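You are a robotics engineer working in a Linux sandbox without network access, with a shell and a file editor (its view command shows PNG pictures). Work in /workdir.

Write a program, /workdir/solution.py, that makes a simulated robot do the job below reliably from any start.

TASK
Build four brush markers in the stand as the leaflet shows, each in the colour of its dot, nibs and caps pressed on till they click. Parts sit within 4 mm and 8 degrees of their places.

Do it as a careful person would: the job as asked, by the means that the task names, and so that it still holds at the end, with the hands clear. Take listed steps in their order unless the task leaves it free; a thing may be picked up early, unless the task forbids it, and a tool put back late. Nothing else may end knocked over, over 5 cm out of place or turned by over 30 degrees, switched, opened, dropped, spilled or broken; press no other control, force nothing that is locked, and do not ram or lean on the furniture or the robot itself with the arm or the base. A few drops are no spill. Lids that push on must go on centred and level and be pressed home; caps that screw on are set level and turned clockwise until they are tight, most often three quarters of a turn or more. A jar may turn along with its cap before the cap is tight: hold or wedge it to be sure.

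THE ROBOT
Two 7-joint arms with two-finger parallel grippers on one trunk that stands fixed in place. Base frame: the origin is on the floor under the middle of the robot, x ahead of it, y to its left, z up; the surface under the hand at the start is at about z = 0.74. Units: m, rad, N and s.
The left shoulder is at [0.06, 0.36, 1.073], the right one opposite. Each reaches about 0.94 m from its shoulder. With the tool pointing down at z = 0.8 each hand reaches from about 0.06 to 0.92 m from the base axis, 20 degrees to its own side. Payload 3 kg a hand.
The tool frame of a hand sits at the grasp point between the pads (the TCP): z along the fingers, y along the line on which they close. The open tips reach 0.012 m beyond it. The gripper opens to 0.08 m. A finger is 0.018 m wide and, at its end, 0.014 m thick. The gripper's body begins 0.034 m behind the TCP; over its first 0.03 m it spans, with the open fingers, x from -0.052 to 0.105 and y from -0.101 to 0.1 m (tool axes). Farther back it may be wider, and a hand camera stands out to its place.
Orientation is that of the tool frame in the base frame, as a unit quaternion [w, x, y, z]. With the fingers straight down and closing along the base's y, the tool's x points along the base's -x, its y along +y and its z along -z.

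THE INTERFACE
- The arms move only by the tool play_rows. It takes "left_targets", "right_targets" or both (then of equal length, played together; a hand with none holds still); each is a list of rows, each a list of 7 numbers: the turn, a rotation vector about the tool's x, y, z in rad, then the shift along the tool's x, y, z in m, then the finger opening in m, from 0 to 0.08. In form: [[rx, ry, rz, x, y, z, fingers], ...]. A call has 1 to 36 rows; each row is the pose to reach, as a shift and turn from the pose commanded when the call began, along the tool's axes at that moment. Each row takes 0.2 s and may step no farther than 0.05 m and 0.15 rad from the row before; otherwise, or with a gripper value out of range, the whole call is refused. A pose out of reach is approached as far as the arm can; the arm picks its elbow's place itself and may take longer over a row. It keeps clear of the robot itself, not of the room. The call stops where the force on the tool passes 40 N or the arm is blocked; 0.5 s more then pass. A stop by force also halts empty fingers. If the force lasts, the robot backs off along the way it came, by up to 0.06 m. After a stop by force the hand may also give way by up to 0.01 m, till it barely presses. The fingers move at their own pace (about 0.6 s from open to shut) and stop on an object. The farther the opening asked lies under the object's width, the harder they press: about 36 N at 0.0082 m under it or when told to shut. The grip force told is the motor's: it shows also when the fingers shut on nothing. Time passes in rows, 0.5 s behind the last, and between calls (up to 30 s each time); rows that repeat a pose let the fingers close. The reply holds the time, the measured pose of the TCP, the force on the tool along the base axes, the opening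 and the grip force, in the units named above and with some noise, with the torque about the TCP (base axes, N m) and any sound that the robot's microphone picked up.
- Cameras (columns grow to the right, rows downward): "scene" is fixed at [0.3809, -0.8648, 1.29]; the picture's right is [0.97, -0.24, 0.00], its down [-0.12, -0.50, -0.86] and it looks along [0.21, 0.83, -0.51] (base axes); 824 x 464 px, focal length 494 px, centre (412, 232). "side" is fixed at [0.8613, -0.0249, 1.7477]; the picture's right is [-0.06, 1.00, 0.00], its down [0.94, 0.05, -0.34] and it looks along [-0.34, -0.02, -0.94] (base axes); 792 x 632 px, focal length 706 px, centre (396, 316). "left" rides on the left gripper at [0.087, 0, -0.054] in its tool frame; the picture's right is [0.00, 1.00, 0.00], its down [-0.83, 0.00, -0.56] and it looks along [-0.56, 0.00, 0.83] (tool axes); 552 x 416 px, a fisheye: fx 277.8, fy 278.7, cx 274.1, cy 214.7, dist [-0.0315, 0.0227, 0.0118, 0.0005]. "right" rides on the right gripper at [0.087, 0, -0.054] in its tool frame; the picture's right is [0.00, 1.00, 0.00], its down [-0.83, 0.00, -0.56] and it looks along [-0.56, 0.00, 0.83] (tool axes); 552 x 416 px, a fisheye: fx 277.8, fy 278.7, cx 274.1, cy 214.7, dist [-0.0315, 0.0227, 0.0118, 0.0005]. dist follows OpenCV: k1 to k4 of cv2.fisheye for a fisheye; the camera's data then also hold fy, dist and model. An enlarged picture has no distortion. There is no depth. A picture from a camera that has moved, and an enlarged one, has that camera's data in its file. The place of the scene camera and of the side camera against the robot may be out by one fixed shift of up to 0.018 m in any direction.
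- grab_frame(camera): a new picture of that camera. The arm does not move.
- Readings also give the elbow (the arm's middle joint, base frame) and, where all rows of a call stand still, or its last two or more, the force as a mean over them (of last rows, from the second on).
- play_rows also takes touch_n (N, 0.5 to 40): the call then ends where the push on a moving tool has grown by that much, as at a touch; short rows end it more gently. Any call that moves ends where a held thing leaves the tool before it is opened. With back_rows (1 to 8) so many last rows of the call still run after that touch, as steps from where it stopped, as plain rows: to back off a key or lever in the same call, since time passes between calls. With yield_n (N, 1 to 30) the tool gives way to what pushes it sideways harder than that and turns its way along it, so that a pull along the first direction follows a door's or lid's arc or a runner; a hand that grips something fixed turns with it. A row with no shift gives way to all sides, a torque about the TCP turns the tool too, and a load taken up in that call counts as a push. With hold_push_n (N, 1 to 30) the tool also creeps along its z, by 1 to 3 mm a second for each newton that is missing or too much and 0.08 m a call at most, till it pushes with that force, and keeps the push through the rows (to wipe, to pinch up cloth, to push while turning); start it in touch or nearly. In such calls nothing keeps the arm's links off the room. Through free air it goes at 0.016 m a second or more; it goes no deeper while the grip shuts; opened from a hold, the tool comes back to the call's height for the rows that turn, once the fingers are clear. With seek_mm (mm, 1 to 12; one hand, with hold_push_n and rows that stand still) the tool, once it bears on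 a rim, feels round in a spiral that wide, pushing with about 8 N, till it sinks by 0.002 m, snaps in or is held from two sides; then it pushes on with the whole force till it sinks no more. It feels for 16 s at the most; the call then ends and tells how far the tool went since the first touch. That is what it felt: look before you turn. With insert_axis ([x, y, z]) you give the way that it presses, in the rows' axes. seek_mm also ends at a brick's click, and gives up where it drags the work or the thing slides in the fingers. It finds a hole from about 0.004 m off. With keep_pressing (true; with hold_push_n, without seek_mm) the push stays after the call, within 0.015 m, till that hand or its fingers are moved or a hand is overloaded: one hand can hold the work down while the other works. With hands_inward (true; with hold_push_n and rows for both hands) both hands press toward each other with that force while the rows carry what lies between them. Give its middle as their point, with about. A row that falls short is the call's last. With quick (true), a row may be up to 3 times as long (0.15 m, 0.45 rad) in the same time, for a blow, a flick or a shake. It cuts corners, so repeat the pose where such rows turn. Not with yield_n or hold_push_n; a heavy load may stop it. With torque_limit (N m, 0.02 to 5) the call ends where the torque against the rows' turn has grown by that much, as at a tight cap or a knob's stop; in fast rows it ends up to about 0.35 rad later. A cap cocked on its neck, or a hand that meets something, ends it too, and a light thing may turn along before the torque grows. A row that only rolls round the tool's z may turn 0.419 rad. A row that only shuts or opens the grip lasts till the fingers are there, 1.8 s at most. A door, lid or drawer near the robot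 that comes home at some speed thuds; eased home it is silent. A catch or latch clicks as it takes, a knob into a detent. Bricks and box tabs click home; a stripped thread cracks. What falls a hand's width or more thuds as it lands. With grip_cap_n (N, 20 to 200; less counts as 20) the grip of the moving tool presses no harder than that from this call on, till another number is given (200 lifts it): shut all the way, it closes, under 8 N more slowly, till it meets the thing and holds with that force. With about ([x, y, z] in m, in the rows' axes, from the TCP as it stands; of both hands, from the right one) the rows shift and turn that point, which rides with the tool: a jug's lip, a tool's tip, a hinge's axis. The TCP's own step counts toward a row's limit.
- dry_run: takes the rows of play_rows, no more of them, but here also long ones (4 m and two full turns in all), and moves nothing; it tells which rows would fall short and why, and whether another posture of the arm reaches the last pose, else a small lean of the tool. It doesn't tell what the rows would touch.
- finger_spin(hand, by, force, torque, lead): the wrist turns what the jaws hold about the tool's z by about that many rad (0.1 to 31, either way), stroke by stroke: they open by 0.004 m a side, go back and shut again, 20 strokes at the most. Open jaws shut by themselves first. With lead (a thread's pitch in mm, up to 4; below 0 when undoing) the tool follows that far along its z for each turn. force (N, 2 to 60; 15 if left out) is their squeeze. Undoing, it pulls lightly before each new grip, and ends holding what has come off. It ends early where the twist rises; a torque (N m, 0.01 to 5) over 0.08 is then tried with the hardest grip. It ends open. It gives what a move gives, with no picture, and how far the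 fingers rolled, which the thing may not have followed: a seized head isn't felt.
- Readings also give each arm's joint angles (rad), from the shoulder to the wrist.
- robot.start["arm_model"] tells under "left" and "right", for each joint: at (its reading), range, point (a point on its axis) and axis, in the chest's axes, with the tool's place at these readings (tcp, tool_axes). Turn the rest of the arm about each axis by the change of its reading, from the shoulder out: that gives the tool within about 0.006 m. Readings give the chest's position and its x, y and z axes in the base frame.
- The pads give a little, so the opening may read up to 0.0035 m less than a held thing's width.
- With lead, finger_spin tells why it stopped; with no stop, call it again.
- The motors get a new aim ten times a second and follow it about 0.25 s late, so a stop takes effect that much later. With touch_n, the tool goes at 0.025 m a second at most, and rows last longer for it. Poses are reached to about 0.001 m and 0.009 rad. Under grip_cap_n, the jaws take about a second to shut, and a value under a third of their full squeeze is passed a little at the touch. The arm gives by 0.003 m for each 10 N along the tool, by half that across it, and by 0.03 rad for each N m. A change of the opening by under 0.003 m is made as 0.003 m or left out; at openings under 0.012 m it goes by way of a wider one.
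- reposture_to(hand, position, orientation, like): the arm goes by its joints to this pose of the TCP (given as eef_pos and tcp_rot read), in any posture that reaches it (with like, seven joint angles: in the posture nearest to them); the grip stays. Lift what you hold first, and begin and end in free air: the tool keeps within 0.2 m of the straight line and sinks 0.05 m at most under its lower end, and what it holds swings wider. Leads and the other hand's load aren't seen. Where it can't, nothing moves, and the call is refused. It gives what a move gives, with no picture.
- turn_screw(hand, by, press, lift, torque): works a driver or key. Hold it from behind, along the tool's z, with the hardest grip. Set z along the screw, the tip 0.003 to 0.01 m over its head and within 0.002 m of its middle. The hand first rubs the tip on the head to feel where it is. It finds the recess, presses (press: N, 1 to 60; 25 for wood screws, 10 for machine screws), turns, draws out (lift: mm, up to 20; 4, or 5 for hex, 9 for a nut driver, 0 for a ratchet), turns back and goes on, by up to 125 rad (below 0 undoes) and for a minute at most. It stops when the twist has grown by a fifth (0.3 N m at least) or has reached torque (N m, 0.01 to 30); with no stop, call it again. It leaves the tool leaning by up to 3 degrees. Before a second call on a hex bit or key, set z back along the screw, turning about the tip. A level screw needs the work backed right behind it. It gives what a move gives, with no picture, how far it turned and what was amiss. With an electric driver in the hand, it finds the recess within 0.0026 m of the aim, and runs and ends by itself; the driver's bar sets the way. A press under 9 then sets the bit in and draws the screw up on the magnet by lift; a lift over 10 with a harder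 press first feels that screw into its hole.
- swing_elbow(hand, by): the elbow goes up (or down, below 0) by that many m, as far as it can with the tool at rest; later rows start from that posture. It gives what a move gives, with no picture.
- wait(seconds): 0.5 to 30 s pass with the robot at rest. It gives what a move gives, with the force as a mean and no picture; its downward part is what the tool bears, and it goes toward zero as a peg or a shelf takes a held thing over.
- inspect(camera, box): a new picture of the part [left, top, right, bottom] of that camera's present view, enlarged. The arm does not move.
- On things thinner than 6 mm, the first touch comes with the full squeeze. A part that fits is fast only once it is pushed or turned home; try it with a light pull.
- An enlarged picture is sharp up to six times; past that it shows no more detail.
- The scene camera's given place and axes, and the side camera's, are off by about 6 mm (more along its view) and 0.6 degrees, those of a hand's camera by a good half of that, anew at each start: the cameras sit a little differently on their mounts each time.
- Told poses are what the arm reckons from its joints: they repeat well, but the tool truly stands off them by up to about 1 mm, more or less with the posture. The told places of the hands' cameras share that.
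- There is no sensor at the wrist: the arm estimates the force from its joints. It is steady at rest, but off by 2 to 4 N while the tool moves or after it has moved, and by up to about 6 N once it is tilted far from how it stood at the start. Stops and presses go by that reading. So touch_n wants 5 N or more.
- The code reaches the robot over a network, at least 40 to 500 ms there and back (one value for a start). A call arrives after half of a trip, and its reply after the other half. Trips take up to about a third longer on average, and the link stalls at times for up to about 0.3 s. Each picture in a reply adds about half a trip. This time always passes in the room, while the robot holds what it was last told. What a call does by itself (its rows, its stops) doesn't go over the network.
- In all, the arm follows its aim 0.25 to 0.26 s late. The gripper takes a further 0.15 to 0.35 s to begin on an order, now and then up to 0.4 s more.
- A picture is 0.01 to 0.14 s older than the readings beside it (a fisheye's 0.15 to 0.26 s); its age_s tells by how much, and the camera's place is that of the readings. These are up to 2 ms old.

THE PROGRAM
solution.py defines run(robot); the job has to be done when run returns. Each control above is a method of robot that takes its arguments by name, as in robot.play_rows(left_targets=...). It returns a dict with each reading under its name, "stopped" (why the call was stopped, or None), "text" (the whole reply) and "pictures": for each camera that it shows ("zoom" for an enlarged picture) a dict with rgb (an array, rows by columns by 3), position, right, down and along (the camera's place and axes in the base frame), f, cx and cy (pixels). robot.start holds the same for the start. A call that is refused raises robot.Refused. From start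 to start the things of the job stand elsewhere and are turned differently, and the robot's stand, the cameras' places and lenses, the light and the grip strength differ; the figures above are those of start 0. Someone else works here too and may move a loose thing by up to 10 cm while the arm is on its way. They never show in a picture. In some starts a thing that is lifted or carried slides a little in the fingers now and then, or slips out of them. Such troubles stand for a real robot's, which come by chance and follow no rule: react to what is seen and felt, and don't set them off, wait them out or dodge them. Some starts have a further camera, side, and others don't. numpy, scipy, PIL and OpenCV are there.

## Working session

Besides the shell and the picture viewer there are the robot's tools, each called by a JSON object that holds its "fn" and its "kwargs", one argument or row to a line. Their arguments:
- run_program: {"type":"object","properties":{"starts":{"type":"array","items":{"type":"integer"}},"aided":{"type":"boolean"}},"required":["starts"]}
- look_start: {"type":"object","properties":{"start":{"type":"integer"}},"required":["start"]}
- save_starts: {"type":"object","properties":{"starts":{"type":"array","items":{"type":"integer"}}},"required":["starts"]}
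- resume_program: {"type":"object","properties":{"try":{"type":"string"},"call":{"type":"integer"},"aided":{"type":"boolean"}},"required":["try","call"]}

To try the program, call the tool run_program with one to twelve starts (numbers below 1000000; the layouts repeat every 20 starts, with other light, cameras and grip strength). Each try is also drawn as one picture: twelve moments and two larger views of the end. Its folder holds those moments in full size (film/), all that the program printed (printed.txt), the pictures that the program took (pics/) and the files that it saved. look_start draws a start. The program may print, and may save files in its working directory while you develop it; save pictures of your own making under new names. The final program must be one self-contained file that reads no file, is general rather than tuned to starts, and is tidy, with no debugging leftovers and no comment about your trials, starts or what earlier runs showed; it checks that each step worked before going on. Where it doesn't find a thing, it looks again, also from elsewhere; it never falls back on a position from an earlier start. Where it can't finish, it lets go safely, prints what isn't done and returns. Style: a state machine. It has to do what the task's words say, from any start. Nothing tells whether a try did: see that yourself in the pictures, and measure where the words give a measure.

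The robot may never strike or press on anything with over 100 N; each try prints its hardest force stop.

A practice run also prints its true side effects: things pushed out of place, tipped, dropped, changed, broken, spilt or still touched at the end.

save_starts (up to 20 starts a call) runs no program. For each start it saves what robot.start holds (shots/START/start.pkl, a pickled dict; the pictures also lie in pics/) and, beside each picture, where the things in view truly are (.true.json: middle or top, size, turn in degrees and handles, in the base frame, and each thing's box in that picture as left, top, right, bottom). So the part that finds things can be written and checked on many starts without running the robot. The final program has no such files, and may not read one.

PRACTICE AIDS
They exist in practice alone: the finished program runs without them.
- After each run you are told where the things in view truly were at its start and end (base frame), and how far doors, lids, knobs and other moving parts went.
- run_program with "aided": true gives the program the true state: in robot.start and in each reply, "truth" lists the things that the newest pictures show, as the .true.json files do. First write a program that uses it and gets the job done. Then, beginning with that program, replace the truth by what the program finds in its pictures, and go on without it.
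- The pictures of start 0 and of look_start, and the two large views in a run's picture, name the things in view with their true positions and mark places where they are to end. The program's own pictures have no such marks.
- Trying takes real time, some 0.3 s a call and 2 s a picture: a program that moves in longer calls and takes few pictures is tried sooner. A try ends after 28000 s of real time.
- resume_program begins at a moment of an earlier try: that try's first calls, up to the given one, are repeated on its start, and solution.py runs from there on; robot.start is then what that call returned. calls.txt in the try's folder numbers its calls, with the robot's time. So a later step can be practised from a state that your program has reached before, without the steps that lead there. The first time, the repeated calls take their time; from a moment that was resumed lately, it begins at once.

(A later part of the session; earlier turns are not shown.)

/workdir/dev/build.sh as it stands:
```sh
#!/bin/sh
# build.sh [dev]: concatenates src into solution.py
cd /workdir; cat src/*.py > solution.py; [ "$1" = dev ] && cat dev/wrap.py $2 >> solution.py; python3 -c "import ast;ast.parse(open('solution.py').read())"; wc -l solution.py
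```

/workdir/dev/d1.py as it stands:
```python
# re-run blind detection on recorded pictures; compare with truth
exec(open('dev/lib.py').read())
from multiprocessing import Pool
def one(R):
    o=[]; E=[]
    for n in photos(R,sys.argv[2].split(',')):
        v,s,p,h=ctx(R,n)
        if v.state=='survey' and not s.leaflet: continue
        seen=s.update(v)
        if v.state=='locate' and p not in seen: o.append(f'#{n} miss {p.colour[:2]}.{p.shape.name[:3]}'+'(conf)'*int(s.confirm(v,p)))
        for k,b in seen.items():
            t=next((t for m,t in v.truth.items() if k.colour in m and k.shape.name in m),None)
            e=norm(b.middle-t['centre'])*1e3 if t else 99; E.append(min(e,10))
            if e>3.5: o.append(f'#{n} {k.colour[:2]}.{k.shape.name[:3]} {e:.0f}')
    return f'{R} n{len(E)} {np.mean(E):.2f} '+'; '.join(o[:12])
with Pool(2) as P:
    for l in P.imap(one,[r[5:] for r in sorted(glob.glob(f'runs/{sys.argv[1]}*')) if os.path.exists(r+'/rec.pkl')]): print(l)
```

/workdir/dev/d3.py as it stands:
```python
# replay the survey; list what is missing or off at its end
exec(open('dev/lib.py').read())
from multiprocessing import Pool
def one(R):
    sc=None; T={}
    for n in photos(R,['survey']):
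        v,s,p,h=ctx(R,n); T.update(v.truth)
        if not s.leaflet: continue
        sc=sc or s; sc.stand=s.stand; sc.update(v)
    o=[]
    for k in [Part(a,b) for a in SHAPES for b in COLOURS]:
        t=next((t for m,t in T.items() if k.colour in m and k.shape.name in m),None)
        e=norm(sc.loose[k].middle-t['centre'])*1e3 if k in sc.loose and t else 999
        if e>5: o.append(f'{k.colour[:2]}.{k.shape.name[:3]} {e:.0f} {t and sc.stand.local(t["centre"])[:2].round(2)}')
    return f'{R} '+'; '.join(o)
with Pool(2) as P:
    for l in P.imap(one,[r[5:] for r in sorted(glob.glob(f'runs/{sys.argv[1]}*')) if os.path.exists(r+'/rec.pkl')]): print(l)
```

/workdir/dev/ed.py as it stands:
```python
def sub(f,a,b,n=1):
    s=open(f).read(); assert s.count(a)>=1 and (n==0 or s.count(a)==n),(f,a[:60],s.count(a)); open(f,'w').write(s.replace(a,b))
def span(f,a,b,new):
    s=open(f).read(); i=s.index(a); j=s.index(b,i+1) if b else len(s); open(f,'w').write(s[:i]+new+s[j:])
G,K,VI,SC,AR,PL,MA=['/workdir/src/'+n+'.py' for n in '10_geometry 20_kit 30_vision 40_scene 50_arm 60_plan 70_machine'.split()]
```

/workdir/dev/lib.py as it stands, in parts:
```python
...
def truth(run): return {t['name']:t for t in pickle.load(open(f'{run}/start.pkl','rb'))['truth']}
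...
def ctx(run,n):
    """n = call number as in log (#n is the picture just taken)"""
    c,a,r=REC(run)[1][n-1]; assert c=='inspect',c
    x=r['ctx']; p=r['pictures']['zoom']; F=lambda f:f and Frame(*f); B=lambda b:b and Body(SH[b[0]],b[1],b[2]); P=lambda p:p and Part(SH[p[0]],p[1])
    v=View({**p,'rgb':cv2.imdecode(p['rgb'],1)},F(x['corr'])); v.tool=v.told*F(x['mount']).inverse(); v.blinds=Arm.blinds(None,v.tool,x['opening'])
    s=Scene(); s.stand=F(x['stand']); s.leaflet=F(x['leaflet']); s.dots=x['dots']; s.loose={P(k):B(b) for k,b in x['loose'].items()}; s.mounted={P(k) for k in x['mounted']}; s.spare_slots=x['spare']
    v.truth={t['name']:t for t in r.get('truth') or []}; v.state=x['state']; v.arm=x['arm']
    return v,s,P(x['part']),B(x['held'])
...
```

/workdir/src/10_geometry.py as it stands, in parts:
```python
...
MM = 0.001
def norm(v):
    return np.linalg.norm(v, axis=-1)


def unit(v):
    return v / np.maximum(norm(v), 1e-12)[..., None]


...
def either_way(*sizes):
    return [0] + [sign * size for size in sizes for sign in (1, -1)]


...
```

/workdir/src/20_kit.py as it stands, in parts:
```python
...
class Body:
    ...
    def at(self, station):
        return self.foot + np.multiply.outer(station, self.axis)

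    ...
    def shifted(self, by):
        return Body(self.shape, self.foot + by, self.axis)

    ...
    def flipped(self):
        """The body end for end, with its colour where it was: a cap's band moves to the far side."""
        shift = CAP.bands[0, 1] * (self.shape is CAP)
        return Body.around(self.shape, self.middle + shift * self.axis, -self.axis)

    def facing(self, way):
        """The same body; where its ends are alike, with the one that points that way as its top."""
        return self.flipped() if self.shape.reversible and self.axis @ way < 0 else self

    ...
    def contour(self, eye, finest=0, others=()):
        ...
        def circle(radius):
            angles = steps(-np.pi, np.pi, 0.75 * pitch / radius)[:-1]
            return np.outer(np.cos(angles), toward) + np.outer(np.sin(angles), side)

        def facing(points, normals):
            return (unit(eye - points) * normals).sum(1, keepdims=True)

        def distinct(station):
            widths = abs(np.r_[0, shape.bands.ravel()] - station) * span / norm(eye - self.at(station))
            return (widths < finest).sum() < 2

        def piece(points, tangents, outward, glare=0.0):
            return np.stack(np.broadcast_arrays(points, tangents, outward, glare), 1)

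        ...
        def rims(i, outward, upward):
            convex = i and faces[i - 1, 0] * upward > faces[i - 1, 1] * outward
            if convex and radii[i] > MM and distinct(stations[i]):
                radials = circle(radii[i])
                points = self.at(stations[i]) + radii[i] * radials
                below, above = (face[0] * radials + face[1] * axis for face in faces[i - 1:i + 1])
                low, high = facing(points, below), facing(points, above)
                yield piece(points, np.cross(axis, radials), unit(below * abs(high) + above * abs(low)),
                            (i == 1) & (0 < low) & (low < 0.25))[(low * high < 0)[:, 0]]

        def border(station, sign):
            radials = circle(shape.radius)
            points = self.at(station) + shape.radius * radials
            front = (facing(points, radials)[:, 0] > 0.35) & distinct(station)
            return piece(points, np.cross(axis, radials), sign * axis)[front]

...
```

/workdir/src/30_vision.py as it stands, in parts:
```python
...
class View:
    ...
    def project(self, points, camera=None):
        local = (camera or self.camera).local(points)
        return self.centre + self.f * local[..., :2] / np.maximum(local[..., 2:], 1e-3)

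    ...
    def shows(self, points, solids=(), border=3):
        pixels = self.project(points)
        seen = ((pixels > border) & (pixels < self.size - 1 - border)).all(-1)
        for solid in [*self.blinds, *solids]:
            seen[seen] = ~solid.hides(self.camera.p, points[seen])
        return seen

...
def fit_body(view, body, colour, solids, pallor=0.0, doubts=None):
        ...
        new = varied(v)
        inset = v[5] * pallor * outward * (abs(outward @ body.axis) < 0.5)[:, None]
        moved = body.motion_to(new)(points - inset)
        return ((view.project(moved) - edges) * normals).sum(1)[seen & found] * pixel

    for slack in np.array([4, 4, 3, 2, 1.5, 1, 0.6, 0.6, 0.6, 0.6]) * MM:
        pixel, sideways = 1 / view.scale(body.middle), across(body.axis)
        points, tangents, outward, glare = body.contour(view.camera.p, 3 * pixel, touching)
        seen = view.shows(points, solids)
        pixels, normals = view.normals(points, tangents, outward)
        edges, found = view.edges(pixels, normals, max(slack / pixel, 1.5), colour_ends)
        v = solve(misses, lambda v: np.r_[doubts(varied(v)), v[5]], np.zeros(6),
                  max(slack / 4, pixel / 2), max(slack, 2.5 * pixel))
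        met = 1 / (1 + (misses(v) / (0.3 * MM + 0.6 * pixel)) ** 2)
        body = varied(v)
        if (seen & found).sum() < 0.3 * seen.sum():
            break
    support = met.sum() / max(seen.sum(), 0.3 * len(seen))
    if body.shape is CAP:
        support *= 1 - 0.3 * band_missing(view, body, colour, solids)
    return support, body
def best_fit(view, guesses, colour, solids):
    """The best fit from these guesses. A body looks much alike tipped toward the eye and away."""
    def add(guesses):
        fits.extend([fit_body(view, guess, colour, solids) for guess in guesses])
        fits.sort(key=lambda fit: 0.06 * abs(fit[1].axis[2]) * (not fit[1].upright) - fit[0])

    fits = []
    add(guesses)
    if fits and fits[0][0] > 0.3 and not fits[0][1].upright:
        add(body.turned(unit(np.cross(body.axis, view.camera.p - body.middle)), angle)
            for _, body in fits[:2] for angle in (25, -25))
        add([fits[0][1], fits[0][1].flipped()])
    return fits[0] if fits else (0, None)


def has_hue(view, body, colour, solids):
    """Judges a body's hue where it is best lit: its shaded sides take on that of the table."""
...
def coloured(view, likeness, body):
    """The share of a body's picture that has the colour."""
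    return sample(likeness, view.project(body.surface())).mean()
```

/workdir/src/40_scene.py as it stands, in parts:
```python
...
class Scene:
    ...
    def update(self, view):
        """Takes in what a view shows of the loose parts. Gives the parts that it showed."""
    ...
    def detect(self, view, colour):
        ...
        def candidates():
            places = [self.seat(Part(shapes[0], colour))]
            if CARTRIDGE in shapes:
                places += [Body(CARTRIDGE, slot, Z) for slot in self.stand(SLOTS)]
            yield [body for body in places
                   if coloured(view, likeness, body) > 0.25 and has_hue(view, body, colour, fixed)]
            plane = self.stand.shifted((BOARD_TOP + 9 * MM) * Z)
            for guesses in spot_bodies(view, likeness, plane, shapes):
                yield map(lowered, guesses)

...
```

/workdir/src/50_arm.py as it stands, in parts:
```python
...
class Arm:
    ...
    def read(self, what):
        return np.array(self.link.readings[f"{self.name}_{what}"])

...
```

View /workdir/out/a.jpg

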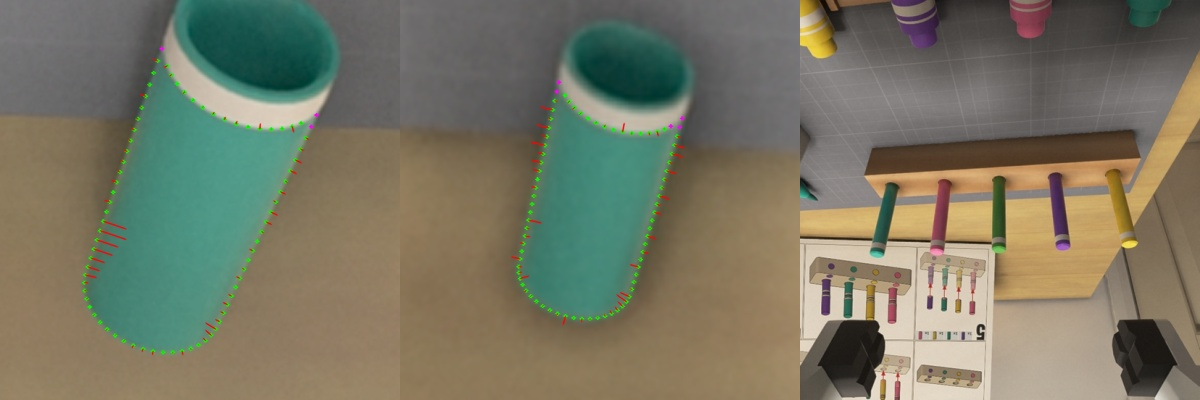

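```bash
cd /workdir; python3 - <<'E'
exec(open('dev/ed.py').read())
span(K,'            if convex and radii[i] > MM and distinct','        def border(','''            if convex and radii[i] > MM:
                radials = circle(radii[i])
                points = self.at(stations[i]) + radii[i] * radials
                below, above = (face[0] * radials + face[1] * axis for face in faces[i - 1:i + 1])
                low, high = facing(points, below), facing(points, above)
                end = low * (i == 1)
                plain = (low * high < 0) & (distinct(stations[i]) | (end >= 0.25))
                outward = unit(below * abs(high) + above * abs(low))
                glare = (0 < end) & (end < 0.25)
                yield piece(points, np.cross(axis, radials), outward, glare)[plain[:, 0]]

''')
sub(SC,'''            yield [body for body in places
                   if coloured(view, likeness, body) > 0.25 and has_hue(view, body, colour, fixed)]
''','''            yield from ([body] for body in places if coloured(view, likeness, body) > 0.15)
''')
sub(VI,'''        add([fits[0][1], fits[0][1].flipped()])
''','''        body = fits[0][1]
        add([body.flipped(), *(body.shifted(shift * MM * body.axis) for shift in either_way(3))])
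''')
E
python3 dev/d3.py '01[45]' | grep '\.' ; python3 dev/d1.py '01[45]' locate; sh dev/build.sh dev
```

```text
015_start37 te.nib 7 [-0.09 -0.42]
014_start0 n36 1.39 #243 miss te.nib
014_start1 n35 1.23 
014_start10 n25 1.12 #410 miss te.cap(conf)
014_start2 n29 0.93 
014_start7 n32 0.92 
014_start9 n25 1.54 #268 miss te.nib; #396 miss te.cap(conf); #407 miss te.cap(conf); #412 miss te.cap(conf); #422 miss te.cap(conf); #427 miss te.cap(conf); #441 miss te.cap(conf); #447 miss te.cap(conf)
1954 solution.pymultiprocessing.pool.RemoteTraceback: 
"""
Traceback (most recent call last):
  File "/workdir/dev/d1.py", line 9, in one
    seen=s.update(v)
  File "/workdir/src/40_scene.py", line 92, in update
    for colour in COLOURS for part, body in self.detect(view, colour)}
                                            ~~~~~~~~~~~^^^^^^^^^^^^^^
  File "/workdir/src/40_scene.py", line 145, in detect
    found = next((body for support, body in fits if convincing(support, body)), None)
  File "/workdir/src/40_scene.py", line 145, in <genexpr>
    found = next((body for support, body in fits if convincing(support, body)), None)
                                            ^^^^
  File "/workdir/src/40_scene.py", line 143, in <genexpr>
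    fits = (best_fit(view, [body for body in guesses if self.in_sight(view, body, fixed)],
            ~~~~~~~~^^^^^^^^^^^^^^^^^^^^^^^^^^^^^^^^^^^^^^^^^^^^^^^^^^^^^^^^^^^^^^^^^^^^^^
  File "/workdir/src/30_vision.py", line 346, in best_fit
    add(body.turned(unit(np.cross(body.axis, view.camera.p - body.middle)), angle)
    ~~~^^^^^^^^^^^^^^^^^^^^^^^^^^^^^^^^^^^^^^^^^^^^^^^^^^^^^^^^^^^^^^^^^^^^^^^^^^^
  File "/workdir/src/30_vision.py", line 340, in add
    fits.extend([fit_body(view, guess, colour, solids) for guess in guesses])
                 ~~~~~~~~^^^^^^^^^^^^^^^^^^^^^^^^^^^^^
  File "/workdir/src/30_vision.py", line 324, in fit_body
    edges, found = view.edges(pixels, normals, max(slack / pixel, 1.5), colour_ends)
                   ~~~~~~~~~~^^^^^^^^^^^^^^^^^^^^^^^^^^^^^^^^^^^^^^^^^^^^^^^^^^^^^^^
  File "/workdir/src/30_vision.py", line 84, in edges
    shades = sample(self.smooth, lines)
  File "/workdir/src/30_vision.py", line 17, in sample
    return cv2.remap(image, pixels, None, cv2.INTER_LINEAR)
           ~~~~~~~~~^^^^^^^^^^^^^^^^^^^^^^^^^^^^^^^^^^^^^^^
cv2.error: OpenCV(4.12.0) /io/opencv/modules/imgproc/src/imgwarp.cpp:1703: error: (-215:Assertion failed) !_map1.empty() in function 'remap'

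"""

The above exception was the direct cause of the following exception:

Traceback (most recent call last):
  File "/workdir/dev/d1.py", line 17, in <module>
    for l in P.imap(one,[r[5:] for r in sorted(glob.glob(f'runs/{sys.argv[1]}*')) if os.path.exists(r+'/rec.pkl')]): print(l)
             ~~~~~~^^^^^^^^^^^^^^^^^^^^^^^^^^^^^^^^^^^^^^^^^^^^^^^^^^^^^^^^^^^^^^^^^^^^^^^^^^^^^^^^^^^^^^^^^^^^^^^^
cv2.error: OpenCV(4.12.0) /io/opencv/modules/imgproc/src/imgwarp.cpp:1703: error: (-215:Assertion failed) !_map1.empty() in function 'remap'
```

```bash
cd /workdir; python3 - <<'E'
exec(open('dev/ed.py').read())
if 'if not seen.any():' not in open(VI).read():
  sub(VI,'''        seen = view.shows(points, solids)
        pixels, normals = view.normals(points, tangents, outward)
''','''        seen = view.shows(points, solids)
        if not seen.any():
            return 0, body
        pixels, normals = view.normals(points, tangents, outward)
''')
E
cat > dev/d4.py <<'E'
exec(open('dev/lib.py').read())
_fb=fit_body; O=[]; ims=[]
def fit_body(*a):
    r=_fb(*a)
    if a[2]==p.colour: O.append(f'{r[1].shape.name[:3]} {a[1].axis.round(1).tolist()}>{r[1].axis.round(2).tolist()} {r[0]*100:.0f} e{norm(a[1].middle-t)*1e3:.0f}>{norm(r[1].middle-t)*1e3:.0f}'.replace(', ',',').replace('0.','.'))
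    return r
for a in sys.argv[1:]:
    R,n=a.split('#'); v,s,p,h=ctx(R.replace('_','_start'),int(n)); T=next(t for m,t in v.truth.items() if p.colour in m and p.shape.name in m)
    t=np.array(T['centre']); O.clear(); s.update(v); print(a,T['centre'],T['yaw'],T['tilt'],v.project(t).round(),' | '.join(o for o in O if int(o.split('>')[-1])<40))
E
python3 dev/d4.py 014_9#396 014_0#243 014_9#268
```

```text
014_9#396 [0.725, -0.324, 0.761] 26.0 118 [285. 293.] cap [.9,-.3,.0]>[.94,-.35,-.03] 22 e2>4 | cap [-.9,.3,.0]>[-.93,.37,.05] 37 e2>2 | cap [-.8,.3,.5]>[-.89,.29,.36] 57 e2>3 | cap [-.8,.4,-.4]>[-.83,.41,-.37] 22 e2>3 | cap [.8,-.4,.4]>[.8,-.41,.45] 46 e4>5 | cap [.9,-.3,-.4]>[.89,-.27,-.36] 42 e4>3 | cap [.9,-.3,-.4]>[.88,-.29,-.37] 40 e7>4 | cap [-.9,.3,.4]>[-.89,.3,.33] 55 e3>3 | cap [-.9,.3,.4]>[-.89,.3,.34] 56 e5>4 | cap [-.9,.3,.4]>[-.89,.3,.33] 55 e3>3
014_0#243 [0.869, -0.44, 0.749] -46.0 90 [ 50. 464.] 
014_9#268 [0.453, 0.034, 0.761] 3.0 90 [ 3336. -1816.] 
```

```bash
cd /workdir && ls && wc -l src/* && cat src/60_plan.py
```

```text
dev
out
pics
runs
shots
solution.py
src
start0
  135 src/10_geometry.py
  212 src/20_kit.py
  369 src/30_vision.py
  152 src/40_scene.py
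  303 src/50_arm.py
  224 src/60_plan.py
  486 src/70_machine.py
 1881 total
# ---------------------------------------------------------------- planning

HOVER = 0.04                    # the hand stops so high over its work to look at it
WORKING_TILTS = (50, 57, 43, 64, 36)
ANY_TILT = [sign * (90 - lean) for lean in either_way(12, 22, 29, 36, 43, 50) for sign in (1, -1)]
BITES = np.array([12, 9, 7.2, 5.5, 3.5]) * MM
GAPS = np.array([16, 10, 6]) * MM

# A pose of the tool, the fingers' opening there, and the posture for coming down to it.
Move = namedtuple("Move", "pose opening posture")


def grip(shape, tilt, station, bite):
    """A part in the hand, in the tool's frame.

    The fingers point down its axis but for the tilt, and their corners pass the axis by the bite.
    """
    axis = turn(Y, tilt) @ -Z
    side = square_to(axis, -Z)
    return Body(shape, -station * axis - (abs(side[::2]) @ PAD - bite) * side, axis)


def bite_on(held):
    side = square_to(held.axis, -Z)
    return abs(side[::2]) @ PAD + held.foot @ side


def skew_of(held):
    """The angle between the part and the pads: 90 degrees where they take it by its ends."""
    return abs(90 - degrees_between(held.axis, Y))


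def width_of(held):
    """The opening at which the fingers touch the part."""
    points = held.rings(steps(0, held.shape.length, MM), 4).reshape(-1, 3)
    return 2 * abs(points[abs(points[:, 0]) < PAD[0] + MM, 1]).max(initial=held.shape.radius)


def holding(held, body, side):
    """The tool's pose that has the held part in the body's place, with the hand on that side."""
    def axes(axis, side):
        side = square_to(axis, side)
        return np.stack([axis, side, np.cross(axis, side)], 1)

    R = axes(body.axis, side) @ axes(held.axis, -Z).T
    return Frame(body.foot - R @ held.foot, R)


def nearby(solids, point):
    return sorted((solid for solid in solids if solid.distance(point) < 0.3),
                  key=lambda solid: solid.distance(point))


def sinks_clear(arm, pose, opening, solids):
    return all(arm.is_clear(pose.shifted(rise * Z), opening, solids) for rise in steps(0, HOVER, 0.01))


def grasps(arm, body, solids, tilts, stations, least_bite=0.6, skew=0):
    """Ways to take a body, the plainest first: (the part in the hand, the move)."""
    def taking(tilt, spin, station, bite):
        side = turn(body.axis, spin) @ (-X if body.upright else Z)
        pivot = Frame(body.at(station))
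        return (pivot * Frame(R=turn(Z, skew)) * pivot.inverse()
                * holding(grip(body.shape, tilt, station, bite), body, side))

    solids = [*nearby(solids, body.middle), body]
    spins = range(15, 180, 15) if body.upright else () if skew else (6, 12, 20, 32)
    bites = BITES[BITES >= least_bite * body.shape.radius]
    for (_, tilt), spin in sorted(product(enumerate(tilts), either_way(*spins)),
                                  key=lambda way: 3 * way[0][0] + abs(way[1])):
        if not arm.reaches(taking(tilt, spin, stations[0], 7 * MM)):
            continue
        for station in stations:
            poses = [taking(tilt, spin, station, bite) for bite in bites]
            openings = width_of(body.moved(poses[0].inverse())) + GAPS
            if not sinks_clear(arm, poses[-1], openings[-1], solids):
                continue
            for opening in openings:
                pose = next((pose for pose in poses if sinks_clear(arm, pose, opening, solids)), None)
                if pose and (posture := arm.posture(pose, solids, HOVER)) is not None:
                    yield body.moved(pose.inverse()), Move(pose, opening, posture)


def placing(arm, held, place, sides, drops, rise, solids):
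    """The move that lets the held part go as close over a place as there is room for, or None."""
    solids, width = nearby(solids, place.middle), width_of(held)
    for side in sides:
        pose = holding(held, place, side)
        for drop, gap in product(drops, GAPS[1:]):
            move = Move(pose.shifted(drop * Z), width + gap, None)
            if all(arm.is_clear(move.pose, opening, solids) for opening in (move.opening, width)):
                if (posture := arm.posture(move.pose, solids, rise - drop)) is not None:
                    return move._replace(posture=posture)
                break
    return None


def mounting(arm, scene, part, held):
    """The move that puts the held part on its seat with the camera on the joint, or None."""
    shape = part.shape
    tilt = np.degrees(np.arctan2(-held.axis[0], -held.axis[2]))
    if skew_of(held) > 10 or not 28 < tilt < 72 or (shape.clicks and bite_on(held) < 3.5 * MM):
        return None
    sides = [scene.stand.R @ direction(180 + yaw) for yaw in either_way(8, 16, 25, 40)]
    drops = steps(min(shape.drop, 12 * MM), shape.drop, 4 * MM)
    return placing(arm, held, scene.seat(part), sides, drops, shape.stroke + HOVER, scene.solids(part))


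def direct_grasp(arms, scene, part, body):
    """A grasp from which the part can be mounted: (arm, the part in the hand, move), or None."""
    shape, solids = part.shape, scene.solids(part) + scene.bumps
    for arm in arms:
        tilts = [tilt for tilt in WORKING_TILTS
                 if mounting(arm, scene, part, grip(shape, tilt, shape.grips[0], 7 * MM))]
        for held, move in grasps(arm, body, solids, tilts, shape.grips):
            if mounting(arm, scene, part, held):
                return arm, held, move
    return None


def laying(arm, arms, scene, part, held):
    """A free place on the board from which the part can be mounted: (body, move), or None."""
    shape, solids = part.shape, scene.solids(part)
    spots = scene.stand(grid((-0.15, -0.11, -0.18), steps(-0.32, 0.32, 0.04),
                             [BOARD_TOP + shape.radius]).reshape(-1, 3))
    handy = scene.stand([-0.15, np.clip(scene.stand.local(arm.shoulder)[1], -0.16, 0.08), BOARD_TOP])
    for spot in sorted(spots, key=lambda spot: norm(spot - handy)):
        if min(solid.distance(spot) for solid in solids[2:]) < shape.length / 2 + 0.025:
            continue
        for azimuth in (0, 180, 30, -30, 150, -150, 60, -60, 120, -120):
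            body = Body.around(shape, spot, scene.stand.R @ direction(azimuth))
            move = placing(arm, held, body, [Z], steps(MM, 9 * MM, MM), HOVER, solids)
            if move and direct_grasp(arms, scene, part, body):
                return body, move
    return None


def any_grasps(arm, body, solids, least_bite=0.6, skew=0):
    shape = body.shape
    middle = shape.stations[shape.radii == shape.radius].mean()
    shares = np.array([1] if skew else [1, 1.4, 0.6, 1.7, 0.3])
    return grasps(arm, body, solids, ANY_TILT, middle * shares, least_bite, skew)


def plan_grasp(arms, scene, part, least_bite=0.6):
    """A direct grasp, else one from which the part can be laid down better, else None."""
    body, solids = scene.loose[part], scene.solids(part) + scene.bumps
    ends = [body, body.flipped()][:1 + part.shape.reversible]
    for body in sorted(ends, key=lambda body: -body.axis[2]):
        if plan := direct_grasp(arms, scene, part, body):
            return plan
    by_its_ends = part.shape is CAP and abs(body.axis[2]) < 0.1
    for skew, arm in product((0, 90)[:1 + by_its_ends], arms):
        for held, move in any_grasps(arm, body, solids, least_bite, skew):
            if laying(arm, arms, scene, part, held):
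                return arm, held, move
    return None


def plan_squaring(arms, scene, part):
    """A grasp askew, which turns the part to where the hand has room for it, or None."""
    body, solids = scene.loose[part], scene.solids(part) + scene.bumps
    for skew, arm in product((25, -25, 40, -40, 55, -55), arms):
        for held, move in any_grasps(arm, body, solids, skew=skew):
            return arm, held, move
    return None


def has_room(arms, body, solids):
    return any(any(any_grasps(arm, body, solids)) for arm in arms)


def hindrance(arms, scene, part, others):
    """One of the other parts that keeps the hand from this one and can be taken itself, or None."""
    body = scene.loose[part]
    for other in others:
        neighbour = scene.loose.get(other)
        if neighbour and neighbour.distance(body.surface()).min() < 0.03:
            solids = [solid for solid in scene.solids(part) if solid is not neighbour]
            if has_room(arms, body, solids) and plan_grasp(arms, scene, other):
                return other
    return None


def pushes(arm, body, way, solids):
    """Moves that set the shut fingers down where they can push a body by that way."""
    heading = unit(way)
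    azimuth = np.degrees(np.arctan2(way[1], way[0]))
    outward = direction(arm.bearing(body.middle) - 90)
    for lean, yaw, share in product((0, 25, 50), either_way(180, 90, 45, 135), (0.4, 0.15, 0.8)):
        R = turn(outward, lean) @ hand_axes(azimuth + yaw, 0)
        tips = np.vstack(arm.shell(0)[0][:2]) @ R.T
        station = share * body.shape.length
        over = Frame(body.at(station) - tips[tips[:, 2] < tips[:, 2].min() + MM].mean(0), R)
        back = ((over.p + tips) @ heading).max() - (body.surface() @ heading).min() + 3 * MM
        for height in steps(-3 * MM, 0.55 * body.shape.radius_at(station), 2 * MM):
            start = over.shifted(height * Z - back * heading)
            if sinks_clear(arm, start, 0, [*solids, body]) and all(
                    arm.is_clear(start.shifted(done * way), 0, solids) for done in steps(0, 1, 0.1)):
                if (posture := arm.posture(start, solids, HOVER)) is not None:
                    yield Move(start, 0.0, posture)
                break


def plan_shove(arms, scene, part):
    """A push that leaves room to take a part that is hemmed in: (arm, move, way), or None."""
    body = scene.loose[part]
    solids, surface = nearby(scene.solids(part), body.middle), body.surface()
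    for angles, length in product(((0, 180, 90, 270), (30, 150, 210, 330, 60, 120, 240, 300)),
                                  (0.02, 0.035, 0.055, 0.09, 0.14)):
        for heading in (turn(Z, angle) @ square_to(Z, body.axis + MM * X) for angle in angles):
            way = length * heading
            swept = (surface + np.outer(steps(0, 1, 0.1), way)[:, None]).reshape(-1, 3)
            track = np.array([body.middle, body.middle + way + 0.015 * heading])
            falls = -np.diff(np.nanmax(scene.floors(track), 0))[0] > 6 * MM
            if falls or any(solid.distance(swept).min() < min(solid.distance(surface).min(), 0) - MM
                            for solid in solids):
                continue
            for arm in arms:
                move = next(pushes(arm, body, way, solids), None)
                if move and has_room([arm], body.shifted(way - 4 * MM * heading), solids):
                    return arm, move, way
    return None
```

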